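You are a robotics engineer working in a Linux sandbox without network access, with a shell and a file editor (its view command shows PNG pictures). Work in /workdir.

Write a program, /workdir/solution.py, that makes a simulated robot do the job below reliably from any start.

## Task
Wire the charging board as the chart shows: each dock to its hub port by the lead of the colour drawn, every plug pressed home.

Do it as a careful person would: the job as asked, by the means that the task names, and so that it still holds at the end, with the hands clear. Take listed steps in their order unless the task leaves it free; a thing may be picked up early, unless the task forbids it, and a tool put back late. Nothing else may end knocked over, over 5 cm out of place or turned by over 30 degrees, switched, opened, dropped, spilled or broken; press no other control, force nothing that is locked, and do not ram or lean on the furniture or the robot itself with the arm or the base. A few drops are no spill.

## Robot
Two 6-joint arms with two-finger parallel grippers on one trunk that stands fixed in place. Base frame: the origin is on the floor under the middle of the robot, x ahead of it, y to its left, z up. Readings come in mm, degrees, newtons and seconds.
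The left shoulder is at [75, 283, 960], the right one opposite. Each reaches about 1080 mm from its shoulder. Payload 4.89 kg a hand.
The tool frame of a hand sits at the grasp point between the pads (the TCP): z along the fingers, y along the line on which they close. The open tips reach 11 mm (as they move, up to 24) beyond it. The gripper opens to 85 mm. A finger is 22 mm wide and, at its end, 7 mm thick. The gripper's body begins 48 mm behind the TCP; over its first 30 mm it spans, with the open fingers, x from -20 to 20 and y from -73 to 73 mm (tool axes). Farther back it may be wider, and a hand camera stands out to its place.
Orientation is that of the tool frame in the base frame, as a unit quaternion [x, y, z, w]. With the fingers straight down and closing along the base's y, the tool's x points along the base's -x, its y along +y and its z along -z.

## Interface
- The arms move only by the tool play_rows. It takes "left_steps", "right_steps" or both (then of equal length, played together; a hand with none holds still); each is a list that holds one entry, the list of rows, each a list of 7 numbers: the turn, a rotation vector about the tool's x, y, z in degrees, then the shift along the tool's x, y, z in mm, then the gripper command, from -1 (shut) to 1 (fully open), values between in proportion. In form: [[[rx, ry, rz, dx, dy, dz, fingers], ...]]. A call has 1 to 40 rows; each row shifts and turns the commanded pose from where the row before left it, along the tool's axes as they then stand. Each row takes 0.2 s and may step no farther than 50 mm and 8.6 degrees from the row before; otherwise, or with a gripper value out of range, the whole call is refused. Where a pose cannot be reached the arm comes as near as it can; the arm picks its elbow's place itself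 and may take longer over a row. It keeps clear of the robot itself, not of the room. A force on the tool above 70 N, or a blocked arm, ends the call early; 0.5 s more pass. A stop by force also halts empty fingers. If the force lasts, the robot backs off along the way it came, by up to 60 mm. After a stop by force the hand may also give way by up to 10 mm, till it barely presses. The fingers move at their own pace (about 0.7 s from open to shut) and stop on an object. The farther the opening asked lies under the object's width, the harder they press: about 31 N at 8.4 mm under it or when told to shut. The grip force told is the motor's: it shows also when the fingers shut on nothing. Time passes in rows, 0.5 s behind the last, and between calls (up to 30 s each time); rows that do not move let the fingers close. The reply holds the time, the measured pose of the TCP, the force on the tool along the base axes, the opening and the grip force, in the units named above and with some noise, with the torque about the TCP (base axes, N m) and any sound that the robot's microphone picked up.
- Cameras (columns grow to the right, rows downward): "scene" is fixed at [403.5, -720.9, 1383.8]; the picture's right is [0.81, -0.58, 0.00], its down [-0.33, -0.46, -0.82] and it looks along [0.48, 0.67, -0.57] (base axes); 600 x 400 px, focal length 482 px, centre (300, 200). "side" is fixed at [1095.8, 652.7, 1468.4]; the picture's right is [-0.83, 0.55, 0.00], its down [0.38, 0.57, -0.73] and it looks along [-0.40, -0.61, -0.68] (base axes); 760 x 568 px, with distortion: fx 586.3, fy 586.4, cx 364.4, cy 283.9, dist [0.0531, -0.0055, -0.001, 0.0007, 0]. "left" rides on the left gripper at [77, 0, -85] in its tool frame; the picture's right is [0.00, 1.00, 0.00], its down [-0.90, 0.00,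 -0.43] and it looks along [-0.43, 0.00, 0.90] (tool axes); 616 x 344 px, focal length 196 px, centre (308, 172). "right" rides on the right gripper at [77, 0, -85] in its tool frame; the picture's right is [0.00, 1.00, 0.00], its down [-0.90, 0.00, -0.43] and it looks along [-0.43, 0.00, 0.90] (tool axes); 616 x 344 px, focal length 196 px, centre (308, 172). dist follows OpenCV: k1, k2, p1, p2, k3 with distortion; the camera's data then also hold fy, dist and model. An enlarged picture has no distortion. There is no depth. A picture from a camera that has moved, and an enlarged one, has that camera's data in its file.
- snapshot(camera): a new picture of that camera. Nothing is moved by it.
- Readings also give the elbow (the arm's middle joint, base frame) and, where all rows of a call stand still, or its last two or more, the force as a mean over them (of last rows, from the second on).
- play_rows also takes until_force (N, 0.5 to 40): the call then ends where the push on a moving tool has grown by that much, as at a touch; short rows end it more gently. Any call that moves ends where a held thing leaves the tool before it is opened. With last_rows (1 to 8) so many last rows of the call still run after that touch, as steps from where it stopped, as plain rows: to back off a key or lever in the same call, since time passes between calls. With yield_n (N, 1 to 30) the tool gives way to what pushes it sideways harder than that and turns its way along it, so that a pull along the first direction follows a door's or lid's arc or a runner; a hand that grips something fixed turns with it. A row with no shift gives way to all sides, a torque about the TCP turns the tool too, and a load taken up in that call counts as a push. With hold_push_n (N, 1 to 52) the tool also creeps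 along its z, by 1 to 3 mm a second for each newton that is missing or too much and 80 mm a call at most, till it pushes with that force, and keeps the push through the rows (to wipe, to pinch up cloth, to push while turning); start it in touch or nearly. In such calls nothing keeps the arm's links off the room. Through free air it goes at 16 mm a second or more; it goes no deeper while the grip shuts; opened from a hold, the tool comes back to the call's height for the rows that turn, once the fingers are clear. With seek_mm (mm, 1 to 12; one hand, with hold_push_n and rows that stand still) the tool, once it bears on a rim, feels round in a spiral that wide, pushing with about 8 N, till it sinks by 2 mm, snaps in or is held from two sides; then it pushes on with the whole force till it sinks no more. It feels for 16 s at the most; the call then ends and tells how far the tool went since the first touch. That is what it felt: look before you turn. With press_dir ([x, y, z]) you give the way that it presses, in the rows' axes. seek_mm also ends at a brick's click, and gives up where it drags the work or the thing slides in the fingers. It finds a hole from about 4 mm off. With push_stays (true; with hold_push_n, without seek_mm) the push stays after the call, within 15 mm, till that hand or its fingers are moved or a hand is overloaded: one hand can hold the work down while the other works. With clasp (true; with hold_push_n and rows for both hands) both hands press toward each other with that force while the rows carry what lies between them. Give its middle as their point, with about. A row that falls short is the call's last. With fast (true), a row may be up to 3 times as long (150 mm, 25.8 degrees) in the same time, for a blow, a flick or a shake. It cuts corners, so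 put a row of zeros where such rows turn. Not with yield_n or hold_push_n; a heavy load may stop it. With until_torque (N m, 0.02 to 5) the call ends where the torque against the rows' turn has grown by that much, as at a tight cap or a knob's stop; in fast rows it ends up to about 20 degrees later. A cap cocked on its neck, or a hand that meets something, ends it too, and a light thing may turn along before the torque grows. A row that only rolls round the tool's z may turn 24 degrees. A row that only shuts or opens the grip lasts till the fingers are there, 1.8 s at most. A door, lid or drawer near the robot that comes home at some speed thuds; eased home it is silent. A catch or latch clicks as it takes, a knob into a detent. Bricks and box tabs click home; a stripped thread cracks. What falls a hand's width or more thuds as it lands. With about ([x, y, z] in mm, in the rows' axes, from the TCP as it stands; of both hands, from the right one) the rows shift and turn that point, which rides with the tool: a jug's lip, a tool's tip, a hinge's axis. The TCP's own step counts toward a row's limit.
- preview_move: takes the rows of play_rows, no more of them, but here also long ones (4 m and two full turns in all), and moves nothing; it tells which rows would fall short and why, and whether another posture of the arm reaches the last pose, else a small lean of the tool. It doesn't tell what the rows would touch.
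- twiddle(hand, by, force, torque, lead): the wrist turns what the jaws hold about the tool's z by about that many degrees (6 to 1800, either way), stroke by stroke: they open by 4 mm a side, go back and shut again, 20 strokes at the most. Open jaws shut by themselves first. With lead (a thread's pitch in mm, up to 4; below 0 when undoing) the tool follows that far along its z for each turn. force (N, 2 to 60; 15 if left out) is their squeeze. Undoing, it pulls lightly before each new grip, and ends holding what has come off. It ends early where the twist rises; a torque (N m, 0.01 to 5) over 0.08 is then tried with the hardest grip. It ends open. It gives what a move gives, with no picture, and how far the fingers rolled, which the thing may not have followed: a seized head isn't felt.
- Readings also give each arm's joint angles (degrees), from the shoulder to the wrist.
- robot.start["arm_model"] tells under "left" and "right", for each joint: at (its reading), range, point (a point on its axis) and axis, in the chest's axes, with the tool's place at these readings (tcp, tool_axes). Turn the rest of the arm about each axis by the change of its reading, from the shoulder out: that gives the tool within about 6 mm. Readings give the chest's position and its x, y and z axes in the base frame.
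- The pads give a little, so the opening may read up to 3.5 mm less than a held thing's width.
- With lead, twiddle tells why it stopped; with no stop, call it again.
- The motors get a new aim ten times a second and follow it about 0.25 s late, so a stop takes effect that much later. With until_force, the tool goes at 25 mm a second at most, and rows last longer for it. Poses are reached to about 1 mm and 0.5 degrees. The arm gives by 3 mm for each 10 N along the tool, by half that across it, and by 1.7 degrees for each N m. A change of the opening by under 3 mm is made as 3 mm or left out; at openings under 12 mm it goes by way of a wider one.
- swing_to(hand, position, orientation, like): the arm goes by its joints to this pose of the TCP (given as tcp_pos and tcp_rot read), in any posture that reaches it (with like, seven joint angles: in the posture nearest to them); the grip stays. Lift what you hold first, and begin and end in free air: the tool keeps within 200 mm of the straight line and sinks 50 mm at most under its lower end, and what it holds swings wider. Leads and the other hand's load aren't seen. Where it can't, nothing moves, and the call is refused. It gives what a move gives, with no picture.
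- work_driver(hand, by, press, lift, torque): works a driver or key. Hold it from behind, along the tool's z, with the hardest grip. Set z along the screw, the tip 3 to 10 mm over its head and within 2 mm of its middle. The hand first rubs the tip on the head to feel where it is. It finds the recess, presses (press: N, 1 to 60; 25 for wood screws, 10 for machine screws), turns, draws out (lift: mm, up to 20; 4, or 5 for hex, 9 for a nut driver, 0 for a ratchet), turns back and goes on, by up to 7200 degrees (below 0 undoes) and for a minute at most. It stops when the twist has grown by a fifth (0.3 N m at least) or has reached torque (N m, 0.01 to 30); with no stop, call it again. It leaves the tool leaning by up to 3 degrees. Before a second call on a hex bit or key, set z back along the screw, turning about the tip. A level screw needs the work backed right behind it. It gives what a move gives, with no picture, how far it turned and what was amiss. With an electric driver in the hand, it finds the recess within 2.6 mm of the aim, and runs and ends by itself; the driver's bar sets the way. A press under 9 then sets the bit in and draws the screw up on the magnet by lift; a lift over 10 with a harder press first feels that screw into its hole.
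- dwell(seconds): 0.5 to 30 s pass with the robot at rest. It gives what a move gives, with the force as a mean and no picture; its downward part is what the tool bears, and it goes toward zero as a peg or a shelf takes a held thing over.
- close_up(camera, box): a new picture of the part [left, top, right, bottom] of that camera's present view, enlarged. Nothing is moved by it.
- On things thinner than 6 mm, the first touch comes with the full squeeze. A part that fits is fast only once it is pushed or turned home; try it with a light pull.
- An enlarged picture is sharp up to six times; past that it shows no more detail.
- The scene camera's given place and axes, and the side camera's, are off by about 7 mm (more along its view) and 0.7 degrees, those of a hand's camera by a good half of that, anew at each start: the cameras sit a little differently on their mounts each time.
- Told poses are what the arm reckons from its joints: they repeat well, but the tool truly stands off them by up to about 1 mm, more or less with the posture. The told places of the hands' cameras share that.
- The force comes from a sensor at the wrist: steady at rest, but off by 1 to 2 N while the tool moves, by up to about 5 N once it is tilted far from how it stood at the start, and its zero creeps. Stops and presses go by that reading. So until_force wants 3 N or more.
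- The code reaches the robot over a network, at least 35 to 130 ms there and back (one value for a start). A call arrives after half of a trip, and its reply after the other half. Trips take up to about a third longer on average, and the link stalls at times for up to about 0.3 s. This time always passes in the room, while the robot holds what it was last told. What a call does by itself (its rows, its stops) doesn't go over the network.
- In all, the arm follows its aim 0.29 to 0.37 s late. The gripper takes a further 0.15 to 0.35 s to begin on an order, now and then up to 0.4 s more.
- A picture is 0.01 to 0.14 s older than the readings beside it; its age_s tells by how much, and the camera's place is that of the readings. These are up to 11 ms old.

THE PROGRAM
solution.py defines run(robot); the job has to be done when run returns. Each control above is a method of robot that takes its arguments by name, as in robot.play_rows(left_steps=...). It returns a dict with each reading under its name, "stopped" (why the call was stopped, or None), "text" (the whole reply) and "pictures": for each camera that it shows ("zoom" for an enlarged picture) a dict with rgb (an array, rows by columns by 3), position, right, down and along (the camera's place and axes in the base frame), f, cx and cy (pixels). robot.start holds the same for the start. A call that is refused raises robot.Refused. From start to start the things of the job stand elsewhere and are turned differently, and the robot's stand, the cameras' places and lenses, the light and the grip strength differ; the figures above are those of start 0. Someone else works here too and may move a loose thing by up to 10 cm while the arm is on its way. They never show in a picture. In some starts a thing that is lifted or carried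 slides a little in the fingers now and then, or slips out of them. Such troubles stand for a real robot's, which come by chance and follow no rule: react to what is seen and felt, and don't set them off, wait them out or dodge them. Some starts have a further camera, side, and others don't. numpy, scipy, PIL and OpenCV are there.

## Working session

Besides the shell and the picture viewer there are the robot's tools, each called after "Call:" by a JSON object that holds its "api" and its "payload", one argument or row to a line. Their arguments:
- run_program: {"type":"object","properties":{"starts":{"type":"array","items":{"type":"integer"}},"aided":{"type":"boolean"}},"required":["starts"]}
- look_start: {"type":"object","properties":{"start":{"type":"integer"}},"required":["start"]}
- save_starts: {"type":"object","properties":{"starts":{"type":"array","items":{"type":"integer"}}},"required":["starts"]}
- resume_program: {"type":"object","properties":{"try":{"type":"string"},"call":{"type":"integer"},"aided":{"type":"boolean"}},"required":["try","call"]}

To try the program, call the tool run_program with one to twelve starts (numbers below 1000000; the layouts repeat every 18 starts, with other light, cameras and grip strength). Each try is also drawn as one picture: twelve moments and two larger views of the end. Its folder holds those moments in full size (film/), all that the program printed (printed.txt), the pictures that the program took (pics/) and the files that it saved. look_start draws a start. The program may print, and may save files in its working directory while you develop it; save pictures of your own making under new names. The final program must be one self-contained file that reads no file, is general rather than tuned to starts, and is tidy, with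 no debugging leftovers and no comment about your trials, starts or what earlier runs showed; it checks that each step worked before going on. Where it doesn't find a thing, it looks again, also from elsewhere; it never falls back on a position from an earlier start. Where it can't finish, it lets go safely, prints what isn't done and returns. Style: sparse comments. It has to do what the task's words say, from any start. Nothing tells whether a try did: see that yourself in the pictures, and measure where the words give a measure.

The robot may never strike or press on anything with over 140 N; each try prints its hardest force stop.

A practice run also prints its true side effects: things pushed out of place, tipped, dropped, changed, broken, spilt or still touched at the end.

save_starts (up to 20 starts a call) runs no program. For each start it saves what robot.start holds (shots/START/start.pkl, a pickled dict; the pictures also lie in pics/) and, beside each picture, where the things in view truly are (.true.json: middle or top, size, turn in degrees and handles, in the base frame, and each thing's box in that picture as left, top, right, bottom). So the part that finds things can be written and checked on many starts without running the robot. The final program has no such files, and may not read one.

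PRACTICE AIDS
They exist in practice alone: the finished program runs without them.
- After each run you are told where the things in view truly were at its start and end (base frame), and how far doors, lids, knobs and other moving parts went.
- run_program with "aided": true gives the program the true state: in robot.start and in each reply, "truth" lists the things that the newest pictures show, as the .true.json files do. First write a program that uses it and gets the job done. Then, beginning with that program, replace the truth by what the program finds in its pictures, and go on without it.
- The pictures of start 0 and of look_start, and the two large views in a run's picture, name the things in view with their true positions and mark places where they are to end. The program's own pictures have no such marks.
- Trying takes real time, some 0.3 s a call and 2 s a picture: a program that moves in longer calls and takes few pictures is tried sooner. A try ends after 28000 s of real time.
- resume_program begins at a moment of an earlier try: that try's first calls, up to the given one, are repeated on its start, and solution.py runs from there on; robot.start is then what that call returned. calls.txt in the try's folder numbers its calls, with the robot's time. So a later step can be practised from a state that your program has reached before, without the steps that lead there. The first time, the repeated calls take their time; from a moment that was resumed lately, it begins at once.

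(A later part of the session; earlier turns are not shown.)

```bash
cd /workdir && wc -l dev/p*.py && cat dev/build.sh && cat dev/p1_base.py
```

```text
  514 dev/p1_base.py
  272 dev/p2_cell.py
  679 dev/p3_job.py
  136 dev/p9_debug.py
   18 dev/pics.py
 1619 total
#!/bin/sh
cd /workdir
if [ "$1" = clean ]; then cat dev/p1_base.py dev/p2_cell.py dev/p3_job.py > solution.py
else cat dev/p1_base.py dev/p2_cell.py dev/p3_job.py dev/p9_debug.py $@ > solution.py; fi
python -c "import ast;ast.parse(open('solution.py').read())"
"""Wire the charging board as its chart shows.

One hand picks a plug off the table and lets the lead hang, the other takes the
hanging plug, and each hand presses its plug home. Millimetres and degrees.
Board frame: origin in the middle hub port, x toward the docks, z up.
Plug frame: origin in the middle of the body, x toward the tip, y across the width.
"""
import itertools
from collections import namedtuple
from functools import cached_property, lru_cache

import cv2
import numpy as np
from numpy.linalg import inv, norm
from scipy.optimize import least_squares
from scipy.spatial.transform import Rotation

X, Y, Z = np.eye(3)

Kind = namedtuple("Kind", "length width thick metal")
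HUB_PLUG = Kind(24, 17, 9, 9)
FLAT_PLUG = Kind(22, 13, 8, 7)
ROUND_PLUG = Kind(24, 11, 10, 9)
CORD = Kind(0, 4.7, 4.7, 0)
RELIEF = 9
TIP = 24  # how far the nearly shut fingers reach past the tool frame

# hue, hue tolerance, least saturation
COLOURS = {"red": (2, 12, 0.5), "orange": (23, 8, 0.66), "green": (119, 37, 0.43),
           "blue": (220, 16, 0.45), "purple": (289, 43, 0.31)}

PORTS = np.array([[0, 84 - 42 * i, 0] for i in range(5)], float)
DOCKS = np.array([[101, 160 - 80 * i, 0] for i in range(5)], float)
TABLE = -44.4
# table, board, hub, its lugs, docks, their fittings, chart ledge, chart:
# x from, x to, half width, top, slope of the near face
BLOCKS = np.array([[-900, 900, 2000, TABLE, 0], [-43, 205, 210, -32, 0], [-33, 26, 110, 0, 0],
                   [-11, 11, 129, -25, 0], [72, 189, 192, 0, 0], [128, 189, 192, 15, 0],
                   [290, 500, 124, -25, 0], [301, 500, 212, 225, 0.57]], float)

JOINT_RANGE = np.array([[-168, 168], [-93, 110], [8, 160], [-60, 265], [16, 164], [-172, 172]])


class Setback(Exception):
    """A step did not work out; the job goes on from what is then seen and felt."""


class NoWay(Setback):
    """No free path was found; nothing has moved."""


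# ---------------------------------------------------------------- geometry

def unit(v):
    return np.asarray(v, float) / norm(v)


def pose(rot=None, at=(0, 0, 0)):
    out = np.eye(4)
    if rot is not None:
        out[:3, :3] = rot
    out[:3, 3] = at
    return out


def shift(by):
    return pose(at=by)


def turn(axis, degrees):
    return pose(Rotation.from_rotvec(np.radians(degrees) * np.asarray(axis)).as_matrix())


def frame(x, y, at=(0, 0, 0)):
    x = unit(x)
    y = unit(y - x * np.dot(x, y))
    return pose(np.column_stack([x, y, np.cross(x, y)]), at)


def place(frame_, points):
    return np.asarray(points, float) @ frame_[:3, :3].T + frame_[:3, 3]


def rotvec(a, b):
    return np.degrees(Rotation.from_matrix(a[:3, :3].T @ b[:3, :3]).as_rotvec())


def twist(six):
    return pose(Rotation.from_rotvec(np.radians(six[3:])).as_matrix(), six[:3])


def leaning(yaw, lean, roll=0):
    """Fingers down, then leaning away from the robot, then turned about the vertical."""
    return turn(Z, yaw) @ turn(X, roll) @ turn(Y, 180 - lean)


def angles(tool):
    yaw, roll, pitch = Rotation.from_matrix((tool @ turn(Y, -180))[:3, :3]).as_euler("ZXY", degrees=True)
    return np.array([yaw, -pitch, roll])


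def track(stations, counts, ease=1):
    """Poses through the stations, with yaw and lean changing evenly so that the wrist never winds up."""
    points = [[*station[:3, 3], *angles(station)] for station in stations]
    legs = [np.linspace(a, b, count + 1)[1:] for a, b, count in zip(points, points[1:], counts)]
    rows = np.vstack([*points[:1] * (ease - 1), *legs, *points[-1:] * (ease - 1)])
    rows = [rows[i:i + ease].mean(0) for i in range(len(rows) - ease + 1)]
    return [shift(row[:3]) @ leaning(*row[3:]) for row in rows]


def rows_needed(a, b, step):
    yaw, lean, roll = np.abs(angles(a) - angles(b))
    return int(max(norm(a[:3, 3] - b[:3, 3]) / step, (np.hypot(yaw, lean) + roll) / 8)) + 1


# ---------------------------------------------------------------- pictures

class View:
    def __init__(self, picture, fix=np.eye(4), gains=1):
        self.rgb = picture["rgb"] * np.float32(gains) / np.float32(255)
        self.told = frame(picture["right"], np.asarray(picture["down"]), picture["position"])
        self.pose = self.told @ fix
        self.f = picture["f"]
        self.centre = np.array([picture["cx"], picture["cy"]]) - 0.5
        self.size = np.array(self.rgb.shape[1::-1])

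    @property
    def eye(self):
        return self.pose[:3, 3]

    def project(self, points):
        local = (np.asarray(points) - self.eye) @ self.pose[:3, :3]
        return self.centre + self.f * local[..., :2] / np.maximum(local[..., 2:], 1)

    def sees(self, points, margin=0):
        pixels = self.project(points)
        return np.all((pixels > margin) & (pixels < self.size - margin), axis=-1)

    def ray(self, pixels):
        flat = (np.asarray(pixels, float) - self.centre) / self.f
        return flat @ self.pose[:3, :2].T + self.pose[:3, 2]

    def on_level(self, pixels, z):
        ray = self.ray(pixels)
        return self.eye + ray * (z - self.eye[2]) / np.minimum(ray[..., 2:], -0.05)

    def scale(self, point):
        """Pixels per millimetre at the point."""
        return self.f / max((point - self.eye) @ self.pose[:3, 2], 1)

    @cached_property
    def masks(self):
        h, s, v = cv2.split(cv2.cvtColor(cv2.GaussianBlur(self.rgb, (0, 0), 0.7), cv2.COLOR_RGB2HSV))
        return {colour: ((np.abs((h - hue + 180) % 360 - 180) < tolerance) & (s > least) & (s * v > 0.035)
                         ).astype(np.float32) for colour, (hue, tolerance, least) in COLOURS.items()}

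    @cached_property
    def clutter(self):
        return sum(self.masks.values())

    def flat(self, image, plane, half, grain):
        """The image as it lies in the x-y plane of a frame; rows run along x."""
        return sample(image, self.project(place(plane, grid(half, grain))))


def grid(half, grain):
    xs, ys = (np.arange(-round(h / grain), round(h / grain) + 1) * grain for h in half)
    return np.stack(np.meshgrid(xs, ys, [0.0], indexing="ij"), -1)[:, :, 0]


def sample(image, pixels):
    return cv2.remap(image, pixels.astype(np.float32), None, cv2.INTER_LINEAR)


def box_distance(points, half):
    return (np.abs(points[..., :2]) - half).max(-1)


def port_face(points):
    return np.minimum(box_distance(points, (2.8, 6.3)), -box_distance(points, (11.6, 7.1)))


def match(image, pattern):
    """Normalised correlation; a faint chequer keeps blank areas from matching."""
    chequer = np.indices(image.shape).sum(0) % 2
    return cv2.matchTemplate(image + np.float32(0.02) * chequer.astype(np.float32), pattern, cv2.TM_CCOEFF_NORMED)


def socket_pattern(kind, grain):
    if kind == HUB_PLUG:
        bright = port_face(grid((14, 10), grain))
    elif kind == FLAT_PLUG:
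        bright = box_distance(grid((6, 6.5), grain), (1.9, 4.8))
    else:
        bright = norm(grid((6, 6), grain), axis=-1) - 3.2
    return cv2.GaussianBlur(np.clip(bright / grain + 0.5, 0, 1).astype(np.float32), (0, 0), 0.5 / grain)


def find_socket(view, board, at, kind, reach, grain=0.25):
    """Where the socket near `at` (board frame) appears, and how well it matches."""
    pattern = socket_pattern(kind, grain)
    half = (np.array(pattern.shape) - 1) / 2 * grain + reach
    image = view.flat(view.rgb.mean(2), board @ shift(at), half, grain)
    score = match(image, pattern)
    i, j = np.unravel_index(score.argmax(), score.shape)
    if not (0 < i < len(score) - 1 and 0 < j < len(score) - 1):
        return at, 0.0
    peak = [k + (a - c) / (2 * (a + c - 2 * b) - 1e-9)
            for k, (a, b, c) in ((i, score[i - 1:i + 2, j]), (j, score[i, j - 1:j + 2]))]
    return at + np.append((np.array(peak) - (len(score) - 1) / 2) * grain, 0), score[i, j]


def anchor(view, board, end, reach):
    """Correct the camera's place by where the socket appears; False if that doesn't show."""
    spot, score = find_socket(view, board, end.socket, end.kind, reach, 0.15)
    if score > 0.8:
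        view.pose = shift(board[:3, :3] @ (end.socket - spot)) @ view.pose
    return score > 0.8


def find_hub(view, centre, reach=230):
    """The board's rough pose from the row of hub ports, or None."""
    grain = 1.5
    points = grid((16, 100), grain)
    pattern = sum(np.clip(port_face(points - port) / grain + 0.5, 0, 1) for port in PORTS)
    pattern = cv2.GaussianBlur(pattern.astype(np.float32), (0, 0), 1)
    grey = view.rgb.min(2)
    best, board = 0.6, None
    for dz, yaw in itertools.product(range(-48, 49, 12), range(-21, 22, 3)):
        plane = shift(centre + dz * Z) @ turn(Z, yaw)
        score = match(view.flat(grey, plane, (16 + reach, 100 + reach), grain), pattern)
        if score.max() > best:
            best = score.max()
            peak = np.array(np.unravel_index(score.argmax(), score.shape)) - (np.array(score.shape) - 1) / 2
            board = plane @ shift(np.append(peak * grain, 0))
    return board


def white_balance(view, board):
    """Colour gains that make the faces of the hub ports white."""
    faces = np.vstack([view.flat(view.rgb, board @ shift(port), (12, 7), 1).reshape(-1, 3) for port in PORTS])
    white = np.median(faces[faces.mean(1) >= np.percentile(faces.mean(1), 75)], axis=0)
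    return np.clip(white.mean() / white * [1.015, 1, 0.98], 0.88, 1.12)


def sight_sockets(view, board, reach):
    """(socket index, kind, pixel) of each socket that shows clearly."""
    found = []
    for index, at in enumerate(np.vstack([PORTS, DOCKS])):
        if view.sees(place(board, at), 12):
            kinds = [HUB_PLUG] if index < len(PORTS) else [FLAT_PLUG, ROUND_PLUG]
            (spot, score), kind = max(((find_socket(view, board, at, k, reach), k) for k in kinds),
                                      key=lambda option: option[0][1])
            if score > 0.88:
                found.append((index, kind, view.project(place(board, spot))))
    return found


def adjust(sightings, board):
    """Board pose and camera mounting error that best explain (view, sockets) pairs."""
    sockets = np.vstack([PORTS, DOCKS])

    def unpack(x):
        return board @ shift(x[:3]) @ turn(Z, x[3]), twist(x[4:])

    def errors(x):
        trial, fix = unpack(x)
        out = [x[4:] / [60, 60, 60, 6, 6, 6]]
        for view, found in sightings:
            view.pose = view.told @ fix
            for index, _, pixel in found:
                point = place(trial, sockets[index])
                out.append((view.project(point) - pixel) / view.scale(point))
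        return np.concatenate(out)

    result = least_squares(errors, np.zeros(10), loss="soft_l1", f_scale=0.3)
    return *unpack(result.x), np.median(np.abs(errors(result.x)[6:]))


def read_chart(view, board):
    """{colour: (port index, dock index)} as drawn, or None if it can't be read."""
    grain = 1.0
    plane = board @ shift([380, 0, 90]) @ turn(Y, -60)
    rgb = view.flat(view.rgb, plane, (200, 300), grain)
    light, spread = rgb.min(2), rgb.max(2) - rgb.min(2)
    middle = light[80:-80, 150:-150]
    paper = (light > 0.7 * np.percentile(middle, 70)) & (spread < 0.3 * rgb.max(2))
    _, labels, stats, _ = cv2.connectedComponentsWithStats(paper.astype(np.uint8))
    sheet = np.zeros(paper.shape, np.uint8)
    corners = cv2.findNonZero((labels == 1 + stats[1:, 4].argmax()).astype(np.uint8))
    cv2.fillConvexPoly(sheet, cv2.convexHull(corners), 1)
    ends = {}
    for colour in COLOURS:
        drawn = (view.flat(view.masks[colour], plane, (200, 300), grain) > 0.5) & (sheet > 0)
        icons = cv2.morphologyEx(drawn.astype(np.uint8), cv2.MORPH_OPEN, np.ones((7, 7), np.uint8))
        count, _, stats, centres = cv2.connectedComponentsWithStats(icons)
        if count < 3:
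            return None
        pair = centres[1 + np.argsort(-stats[1:, 4])[:2]]
        ends[colour] = pair[np.argsort(pair[:, 1])]
    spots = np.array(list(ends.values()))
    gaps = np.diff(np.sort(spots[:, :, 0], axis=0), axis=0)
    if np.ptp(spots[:, :, 1], axis=0).max() > 30 or (gaps.max(0) > 1.4 * gaps.min(0)).any():
        return None
    ranks = np.argsort(np.argsort(-spots[:, :, 0], axis=0), axis=0)
    return {colour: (int(port), int(dock)) for colour, (port, dock) in zip(ends, ranks)}


# ---------------------------------------------------------------- plugs in pictures

@lru_cache(None)
def plug_parts(kind):
    """Corner points of the convex parts: body, strain relief, start of the cord."""
    radius = 2.5
    around = np.radians(np.arange(0, 360, 22.5) + 11.25)
    ring = np.column_stack([0 * around, np.cos(around), np.sin(around)])
    core = np.sign(ring) * [0, kind.width / 2 - radius, kind.thick / 2 - radius]
    body = [core + (radius - bevel) * ring + sign * (kind.length / 2 - 0.5 + bevel) * X
            for sign in (-1, 1) for bevel in (0, 0.5)]

    def cone(*rings):
        return np.vstack([r * ring - (kind.length / 2 + back) * X for back, r in rings])

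    return np.vstack(body), cone((0, 3.35), (RELIEF, 2.35)), cone((RELIEF - 1, 2.35), (RELIEF + 4, 2.35))


def outline(view, plug, kind):
    """Points along the plug's coloured silhouette, with their outward normals in the picture."""
    hulls = []
    for part in plug_parts(kind):
        points = place(plug, part)
        pixels = view.project(points)
        order = cv2.convexHull(pixels.astype(np.float32), returnPoints=False)[:, 0]
        edges = np.roll(pixels[order], -1, 0) - pixels[order]
        lengths = norm(edges, axis=1) + 1e-9
        hulls.append((points[order], pixels[order], edges[:, ::-1] * [1, -1] / lengths[:, None], lengths))
    scale = view.scale(plug[:3, 3])
    all_points, all_normals = [], []
    for index, (points, _, normals, lengths) in enumerate(hulls[:2]):
        ends = np.cumsum(lengths)
        along = np.linspace(0, ends[-1], (90, 30)[index], endpoint=False)
        edge = np.searchsorted(ends, along, side="right")
        share = (1 - (ends[edge] - along) / lengths[edge])[:, None]
        spots = points[edge] * (1 - share) + np.roll(points, -1, 0)[edge] * share
        keep = view.sees(spots, 2)
        for _, corners, sides, _ in hulls[:index] + hulls[index + 1:]:
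            keep &= (view.project(spots) @ sides.T - (corners * sides).sum(1)).max(1) > 0.8 * scale
        all_points.append(spots[keep])
        all_normals.append(normals[edge][keep])
    return np.vstack(all_points), np.vstack(all_normals)


def edge_offsets(view, colour, points, normals, reach, scale):
    """How far outward of each outline point the colour ends, in millimetres."""
    steps = np.linspace(-reach, reach, 21)
    pixels = view.project(points)[:, None] + normals[:, None] * (steps * scale)[:, None]
    return (2 * sample(view.masks[colour], pixels).mean(1) - 1) * reach


FREE = (30, 30, 30, 40, 40, 40)
COARSE = (4, 4, 4, 3, 3, 2, 2, 1.5, 1.5, 1, 1, 1)
FINE = (2, 1.5, 1, 1, 0.8, 0.8)
WIDE = (7, 7, 5, *COARSE, 0.8, 0.8)
SMALL_STEPS = [twist(0.1 * row) for row in np.eye(6)]


def clear_of_fingers(points, eye, tool, width):
    """Which points have no finger in front of them nor, mirroring their colour, right behind them."""
    sights = (eye - points) / norm(eye - points, axis=1)[:, None]
    x, y, z = place(inv(tool), points + sights * np.arange(-4, 30, 1.0)[:, None, None]).T
    out = np.abs(y) - width / 2
    return ~((np.abs(x) < 11.7) & (z < TIP + 0.5) & (out > -1.2) & (out < np.minimum(7.5 + TIP - z, 13))).any(1)


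def fit_plug(views, colour, kind, guess, play=FREE, reaches=COARSE, tool=None, pivot=0):
    """The pose near `guess` that fits the silhouettes, and the share of outline that it explains.

    `play` tells how far it may shift and turn about a point `pivot` ahead of its middle.
    """
    ahead, back = shift(pivot * X), shift(-pivot * X)
    plug, score = guess, 0.0
    play = np.append(play, 0.4)  # the last unknown is how far the colour bleeds
    for reach in reaches:
        moved = np.concatenate([(inv(guess @ ahead) @ plug @ ahead)[:3, 3], rotvec(guess, plug), [0]])
        rows, errors, shares = [np.diag(1 / play)], [-moved / play], []
        for view in views:
            points, normals = outline(view, plug, kind)
            scale = view.scale(plug[:3, 3])
            if len(points):
                inside = (view.project(points) - normals * scale)[None]
                keep = (sample(view.clutter, inside) - sample(view.masks[colour], inside))[0] < 0.5
                if tool is not None:
                    fingers = tool @ shift((inv(tool) @ plug)[1, 3] * Y)
                    keep &= clear_of_fingers(points, view.eye, fingers, kind.width)
                points, normals = points[keep], normals[keep]
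            if len(points) < 8:
                return guess, 0.0
            local = place(inv(plug @ ahead), points)
            offsets = edge_offsets(view, colour, points, normals, reach, scale)
            start = view.project(points)
            slopes = [((view.project(place(plug @ ahead @ step, local)) - start) * normals).sum(1) / (0.1 * scale)
                      for step in SMALL_STEPS]
            weights = (0.8 / reach) / np.hypot(1, 3 * offsets / reach) * (np.abs(offsets) < 0.97 * reach)
            rows.append(np.column_stack([*slopes, np.ones(len(points))]) * weights[:, None])
            errors.append(offsets * weights)
            misfit = np.abs(offsets - np.clip(np.median(offsets), -0.3, 0.3))
            shares.append(np.clip(1.25 - misfit / 0.5, 0, 1).sum() / max(len(points), 80 if tool is None else 15))
        step = np.linalg.lstsq(np.vstack(rows), np.concatenate(errors), rcond=None)[0]
        plug = plug @ ahead @ twist(step[:6]) @ back
        score = np.mean(shares) if tool is None else min(shares)
    return plug, score


def refit(views, colour, kind, guess, play, tool=None, pivot=0):
    """Fit near the guess, or farther off where that explains clearly more."""
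    near = fit_plug(views, colour, kind, guess, play, WIDE, tool, pivot)
    if near[1] > 0.7:
        return near
    far = fit_plug(views, colour, kind, guess, 4 * np.array(play), WIDE, tool, pivot)
    return far if far[1] > near[1] + 0.15 else near


def coverage(view, colour, kind, plug):
    """The share of the plug's body that shows its colour, not counting what other leads hide."""
    pixels = view.project(place(plug, grid((kind.length / 2 - 1, kind.width / 2 - 1.5), 1)))
    own = sample(view.masks[colour], pixels)
    hidden = sample(view.clutter, pixels) - own
    return own.mean() / max(1 - hidden.mean(), 0.5)


def facing(views, colour, kind, plug):
    """Toward 1 where the colour goes on behind the body, toward -1 where it goes on in front."""
    ahead = np.outer(kind.length / 2 + np.arange(2, 7), X)
    return np.mean([sign * sample(view.masks[colour], view.project(place(plug, -sign * ahead))[None]).mean()
                    for view in views for sign in (1, -1)]) * 2


Blob = namedtuple("Blob", "pixel heading girth")


def thick_blobs(view, colour, scale):
    """Patches of the colour too thick to be cord; `scale` is one number or one for each pixel."""
    depth = (cv2.distanceTransform(view.masks[colour].astype(np.uint8), cv2.DIST_L2, 5) - 0.3) / scale
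    count, labels = cv2.connectedComponents((depth > 3.0).astype(np.uint8))
    blobs = []
    for label in range(1, count):
        rows, columns = np.nonzero(labels == label)
        girth = depth[rows, columns].max()
        if len(rows) > 5 and 3.6 < girth < 16:
            pixels = np.column_stack([columns, rows])
            middle = pixels.mean(0)
            blobs.append(Blob(middle, np.linalg.svd(pixels - middle, full_matrices=False)[2][0], girth))
    return sorted(blobs, key=lambda blob: -blob.girth)


def lying_over(view, colour, scale):
    """The colours that cut this one's lead into pieces."""
    count, labels, stats, _ = cv2.connectedComponentsWithStats(view.masks[colour].astype(np.uint8))
    disc = cv2.getStructuringElement(cv2.MORPH_ELLIPSE, (2 * int(10 * scale) + 1,) * 2)
    reached = sum(cv2.dilate((labels == label).astype(np.uint8), disc)
                  for label in range(1, count) if stats[label, 4] > 12 * scale ** 2)
    return {other for other in COLOURS if other != colour and (view.masks[other] * (reached > 1)).sum() > 6 * scale ** 2}


def free_stretches(view, colour, centre):
    """Level frames along the cord, where it has room for a finger on either side."""
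    stretches = []
    for yaw in range(0, 180, 12):
        plane = shift(centre) @ turn(Z, yaw)
        own, every = (view.flat(mask, plane, (140, 140), 1) for mask in (view.masks[colour], view.clutter))
        lone = cv2.boxFilter(every, -1, (41, 29), normalize=False) < 29 * (CORD.width + 1.5)
        straight = cv2.blur(own, (1, 23)) > 0.95
        stretches += [plane @ shift([i - 140, j - 140, 0]) for i, j in np.argwhere(lone & straight)[::15]]
    return stretches


def meet(sights):
    """The point nearest to the rays through (view, pixel) pairs, and by how much they miss it."""
    rays = [(view.eye, unit(view.ray(pixel))) for view, pixel in sights]
    across = [np.eye(3) - np.outer(ray, ray) for _, ray in rays]
    point = np.linalg.solve(sum(across), sum(a @ eye for a, (eye, _) in zip(across, rays)))
    return point, max(norm(a @ (point - eye)) for a, (eye, _) in zip(across, rays))


def parallax(a, b, point):
    return np.degrees(np.arccos(np.clip(unit(a - point) @ unit(b - point), -1, 1)))


Seen = namedtuple("Seen", "kind pose score")


def find_plugs(views, colour, kinds, near, within):
    """Plugs of the colour that two views show near a point, the best fit first."""
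    found = []
    blobs = [thick_blobs(view, colour, view.scale(near))[:4] for view in views]
    for pair in itertools.product(*blobs):
        point, miss = meet([(view, blob.pixel) for view, blob in zip(views, pair)])
        if miss > 4 or norm(point - near) > within:
            continue
        planes = [unit(np.cross(view.ray(blob.pixel), view.pose[:3, :2] @ blob.heading))
                  for view, blob in zip(views, pair)]
        sight = unit(sum(unit(view.eye - point) for view in views))
        axis = np.linalg.svd(np.vstack(planes + [0.15 * sight]))[2][2]
        face = Z if abs(axis[2]) < 0.7 else sight
        fits = []
        for kind, sign, roll in itertools.product(kinds, (1, -1), (0, 60, 120)):
            guess = frame(sign * axis, np.cross(face, sign * axis), point) @ turn(X, roll)
            fits.append(Seen(kind, *fit_plug(views, colour, kind, guess)))
        best = max(fits, key=lambda seen: seen.score + 0.1 * seen.pose[2, 2] ** 2
                   + 0.15 * facing(views, colour, seen.kind, seen.pose))
        best = Seen(best.kind, *fit_plug(views, colour, best.kind, best.pose, reaches=FINE))
        if best.score > 0.55 and facing(views, colour, best.kind, best.pose) > 0:
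            found.append(best)
    return sorted(found, key=lambda seen: -seen.score)
```

```bash
cd /workdir && cat dev/p2_cell.py
```

```text
# ---------------------------------------------------------------- arms

# x, y, z, radius of spheres that cover the hand behind the fingers (tool frame)
HAND = np.array([[0, 0, -110, 45], [0, 0, -150, 45], [0, 0, -195, 45], [0, 0, -242, 62],
                 [-41, 0, -100, 26], [83, 0, -100, 22], [55, 0, -112, 18]], float)
# heights of travel over the hub: a hand tied to a lead, an empty hand, a hand with a lead hanging from it
LOW, CLEAR, HIGH = 150, 215, 450
SLACK = 255  # how far apart the two ends of a cord may safely be


def finger_points(opening):
    """Points on the fingers and their linkage (tool frame)."""
    inner = opening / 2
    sections = [(TIP, 11, inner + 7), (TIP - 6, 11, inner + 13), (0, 12, inner + 13), (-14, 13, inner + 15),
                (-20, 14, inner + 32), (-43, 17, inner / 2 + 50), (-68, 19, inner / 6 + 66)]
    return np.array([[x, sign * y, z] for z, half, outer in sections for x in np.linspace(-half, half, 4)
                     for y in np.linspace(inner, outer, 3) for sign in (-1, 1)])


def distance_to(blocks, points):
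    x, y, z = points.T[:, :, None]
    near, far, half, top, slope = blocks.T
    ahead = (near + slope * (z - TABLE) - x) / np.hypot(1, slope)
    out = np.stack([np.maximum(ahead, x - far), np.abs(y) - half, z - top])
    return (norm(np.maximum(out, 0), axis=0) + np.minimum(out.max(0), 0)).min(1)


class Arm:
    def __init__(self, name, start):
        self.name = name
        self.side = 1 if name == "right" else -1
        self.note(start)
        self.aim = self.tool
        self.spread = 85
        self.camera = inv(self.tool) @ View(start["pictures"][name]).told
        self.fix = np.eye(4)
        self.gains = 1
        self.board = None
        self.hold = None

    def note(self, reply):
        rot = Rotation.from_quat(reply[self.name + "_tcp_rot"]).as_matrix()
        self.tool = pose(rot, reply[self.name + "_tcp_pos"])
        self.opening = reply[self.name + "_opening"]

    def spheres(self, tool):
        """Spheres that cover the arm at a tool pose, and by how much that pose passes a joint's range."""
        base = np.array([60, -420 * self.side, 960])
        z = tool[:3, 2]
        wrist = tool[:3, 3] - 242 * z - base
        heading = np.arctan2(wrist[1], wrist[0]) - np.arcsin(self.side * 134 / max(norm(wrist[:2]), 134))
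        out, across = np.array([np.cos(heading), np.sin(heading), 0]), np.array([-np.sin(heading), np.cos(heading), 0])
        w = unit(np.cross(z, across))
        knee = wrist - 100 * w
        reach, height = knee @ out, knee[2]
        bend = np.arccos(np.clip((reach ** 2 + height ** 2 - 425 ** 2 - 392 ** 2) / (2 * 425 * 392), -1, 1))
        lift = np.arctan2(reach, height) - np.arctan2(392 * np.sin(bend), 425 + 392 * np.cos(bend))
        joints = np.degrees([heading, lift, bend, lift + bend + np.arctan2(w[2], w @ out), np.arccos(z @ across),
                             np.arctan2(np.cross(-w, tool[:3, 0]) @ z, -w @ tool[:3, 0])])
        excess = max((JOINT_RANGE[:, 0] - joints).max(), (joints - JOINT_RANGE[:, 1]).max())
        elbow = 425 * (np.sin(lift) * out + np.cos(lift) * Z)
        links = np.vstack([np.linspace(0 * Z, elbow, 5) + 138 * self.side * across,
                           np.linspace(elbow, reach * out + height * Z, 6), knee])
        return np.vstack([np.column_stack([place(tool, HAND[:, :3]), HAND[:, 3]]),
                          np.column_stack([links + base, np.full(len(links), 62)])]), excess

    def reaches(self, tool):
        return self.spheres(tool)[1] <= 0


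class Cell:
    """The two arms, their cameras and what they must keep clear of."""

    def __init__(self, robot):
        self.robot = robot
        self.arms = [Arm(name, robot.start) for name in ("right", "left")]
        self.board = shift([665, 0, 785])
        self.blocks = BLOCKS[:1]
        self.heard = ""
        self.popped = False

    def other(self, arm):
        return self.arms[arm is self.arms[0]]

    def gap(self, tools, opening=None):
        """The least room that arms at these poses have to the furniture and to each other."""
        bodies, gaps = [], []
        for arm, tool in tools.items():
            spheres, excess = arm.spheres(tool)
            if excess > 0:
                gaps.append(-10 - excess)
            fingers = place(tool, finger_points(opening or arm.spread))
            spheres = np.vstack([spheres, np.column_stack([fingers, np.zeros(len(fingers))])])
            gaps.append((distance_to(self.blocks, place(inv(self.board), spheres[:, :3])) - spheres[:, 3]).min())
            bodies.append(spheres)
        for a, b in itertools.combinations(bodies, 2):
            gaps.append((norm(a[:, None, :3] - b[:, :3], axis=2) - a[:, 3:] - b[:, 3]).min() - 15)
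        return min(gaps)

    def span(self, tools):
        """How far apart the ends of the cord in hand are; 0 if one of them is loose."""
        ends = [place(tool @ arm.hold.grip, -21 * X) for arm, tool in tools.items() if arm.hold]
        if len(ends) == 1:
            lead = next(arm.hold.lead for arm in self.arms if arm.hold)
            ends += [place(self.board, end.socket + 33 * Z) for end in lead.ends if end.state != LOOSE]
        return norm(ends[0] - ends[-1]) if ends else 0

    def listen(self, reply):
        self.heard = reply["text"]
        self.popped |= any("heard" in line and "pop" in line for line in self.heard.splitlines())
        return reply

    def play(self, paths, **options):
        """Lead arms through equally long lists of poses; True if the call was stopped."""
        for first in range(0, min(map(len, paths.values())), 40):
            steps = {}
            for arm, path in paths.items():
                rows = []
                for goal in path[first:first + 40]:
                    step = [*rotvec(arm.aim, goal), *(inv(arm.aim) @ goal)[:3, 3], arm.spread / 42.5 - 1]
                    rows.append([float(value) for value in step])
                    arm.aim = goal
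                steps[arm.name + "_steps"] = [rows]
            try:
                reply = self.listen(self.robot.play_rows(**steps, **options))
            except self.robot.Refused as refusal:
                for arm in paths:
                    arm.aim = arm.tool
                raise Setback(f"a move was refused: {refusal}")
            for arm in self.arms:
                arm.note(reply)
                if norm((arm.aim - arm.tool)[:3, 3]) > 5 or (reply["stopped"] and arm in paths):
                    arm.aim = arm.tool
            for arm in self.arms:
                if arm.hold and arm.opening < arm.hold.kind.width - 3.8:
                    arm.hold = None
                    raise Setback("a plug has left the fingers")
            if reply["stopped"]:
                return True
        return False

    @staticmethod
    def paths(stations, step=45, ease=1):
        """Rows through a list of {arm: pose}; the arms set out and arrive together."""
        ways = {arm: [arm.aim] + [station[arm] for station in stations] for arm in stations[0]}
        counts = np.max([[rows_needed(a, b, step) for a, b in zip(way, way[1:])] for way in ways.values()], axis=0)
        return {arm: track(way, counts, ease) for arm, way in ways.items()}

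    def glide(self, arm, *goals, step=45):
        if self.play(self.paths([{arm: goal} for goal in goals], step)):
            raise Setback("the arm was stopped")

    def raised(self, arm, tool, goal, level, lift):
        """The pose from which a hand sets out for, or comes down on, one end of its way."""
        ends = place(inv(self.board), [arm.aim[:3, 3], goal[:3, 3]])
        if level is None and norm(ends[0, :2] - ends[1, :2]) < 25:
            level = -np.inf
        elif level is None:
            over_board = ends[:, 1].min() < 240 and ends[:, 1].max() > -240
            level = 60 if not over_board else LOW if arm.hold else CLEAR
        rise = max(self.board[2, 3] + level - tool[2, 3], 0) + lift
        for inward in range(0, int(0.8 * rise) + 1, 20):
            if arm.reaches(shift([30 - inward, 0, rise]) @ tool):
                break
        return shift([-inward, 0, rise]) @ tool

    def route(self, goals, levels):
        """Free paths to {arm: pose}, by way of higher and wider poses if need be."""
        now = {arm: arm.aim for arm in self.arms}
        first, last = self.gap(now), self.gap({**now, **goals})
        needed = max(min(first, last, 12) - 1, -8)
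        longest = max(self.span(now), np.clip(self.span({**now, **goals}), SLACK, SLACK + 20)) + 5
        for lift, inward, apart in DETOURS:
            stations = [{arm: self.raised(arm, tools[arm], goal, levels.get(arm), lift) for arm, goal in goals.items()}
                        for tools in (now, goals)]
            if inward or apart:
                stations[1:1] = [{arm: shift([-inward, -arm.side * apart, 0])
                                  @ track([stations[0][arm], stations[1][arm]], [4])[quarter] for arm in goals}
                                 for quarter in (0, 2)]
            paths = self.paths(distinct(stations + [goals], now), ease=5 if any(arm.hold for arm in goals) else 1)
            rows = [{**now, **dict(zip(paths, tools))} for tools in zip(*paths.values())]
            if all(self.span(row) < longest and self.gap(row) > min(needed, first - 1 + 2 * i)
                   for i, row in enumerate(rows)):
                return paths
        raise NoWay("no free way for the arms")

    def travel(self, goals, levels=None):
        """Move to {arm: pose}; back to where it began if something holds an arm up."""
        start = {arm: arm.aim for arm in goals}
        paths = self.route(goals, levels or {})
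        guard = {"until_force": 15} if all(arm.hold for arm in self.arms) else {}
        if self.play(paths, **guard):
            rows = [dict(zip(paths, tools)) for tools in zip(*paths.values())]
            reached = np.argmin([sum(norm((tool - arm.tool)[:3, 3]) for arm, tool in row.items()) for row in rows])
            self.play(self.paths(rows[:reached][::-1] + [start]))
            raise Setback("the arm was stopped")

    def lower(self, arm, goal, point, heights):
        """Come down over the goal in stages; returns the sideways error that the point still has."""
        error = np.zeros(3)
        for stage, height in enumerate(heights):
            goal_here = shift(height * Z) @ goal
            self.glide(arm, shift(error + (height - heights[stage - 1]) * Z) @ arm.aim if stage else goal_here, step=15)
            error = np.clip(place(goal_here, point) - place(arm.tool, point), -3, 3) * [1, 1, 0]
        return error

    def push(self, arm, depth, force, nudge=(0, 0, 0)):
        """Go straight down till the force has grown by so much; True if it has."""
        start = shift(nudge) @ arm.aim
        touched = self.play({arm: track([start, shift(-depth * Z) @ start], [int(depth / 3) + 1])}, until_force=force)
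        if touched and norm((start - arm.tool)[:2, 3]) < 3:
            arm.aim = shift((arm.tool - start)[2, 3] * Z) @ start
        return touched

    def grip(self, arm, opening):
        arm.spread = opening
        self.play({arm: [arm.aim]})

    def wait(self, seconds):
        self.listen(self.robot.dwell(seconds=seconds))

    def look(self, arm, point, radius):
        """A picture of what lies within `radius` of the point."""
        local = place(inv(arm.tool @ arm.camera @ arm.fix), point)
        local[2] = max(local[2], 30)
        half = np.array([308, 172]) * np.clip(196 * radius / local[2] / 172, 1 / 6, 1)
        middle = np.clip([308, 172] + 196 * local[:2] / local[2], half, [616, 344] - half)
        box = [int(round(value)) for value in (*(middle - half), *(middle + half))]
        if half[0] > 290:
            picture = self.listen(self.robot.snapshot(camera=arm.name))["pictures"][arm.name]
        else:
            picture = self.listen(self.robot.close_up(camera=arm.name, box=box))["pictures"]["zoom"]
        return View(picture, arm.fix, arm.gains)

    def resting(self, arm):
        return shift([480, -430 * arm.side, 1060]) @ leaning(0, 0)

    def travel_both(self, first, second, levels=None):
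        """Move two arms to their (arm, pose) together, or else with the second one waiting aside."""
        try:
            self.travel(dict([first, second]), levels)
        except NoWay:
            if not second[0].hold:
                self.travel({second[0]: self.resting(second[0])})
            self.travel(dict([first]), levels)
            self.travel(dict([second]), levels)

    def bring(self, arm, goal, level=None):
        """Move one arm, with the other one out of its way unless that holds something."""
        other = self.other(arm)
        if other.hold or np.allclose(other.aim, self.resting(other), atol=5):
            return self.travel({arm: goal}, {arm: level})
        self.travel_both((arm, goal), (other, self.resting(other)), {arm: level})

    def viewpoints(self, arm, point, stances, distance):
        """Those poses, one for each (yaw, lean), from which the camera can be aimed at the point."""
        spot = arm.camera[:3, 3] + distance * unit([-0.33, 0, 0.94])
        tools = [shift(point) @ leaning(*stance) @ shift(-spot) for stance in stances]
        return [tool for tool in tools if self.gap({arm: tool}) > 12]


DETOURS = sorted(itertools.product((0, 70, 150), (0, 60, 120, 190), (0, 130)), key=sum)


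def distinct(stations, start):
    kept = [start]
    for station in stations:
        if any(not np.allclose(goal, kept[-1][arm], atol=1e-3) for arm, goal in station.items()):
            kept.append(station)
    return kept[1:] or stations[-1:]
```

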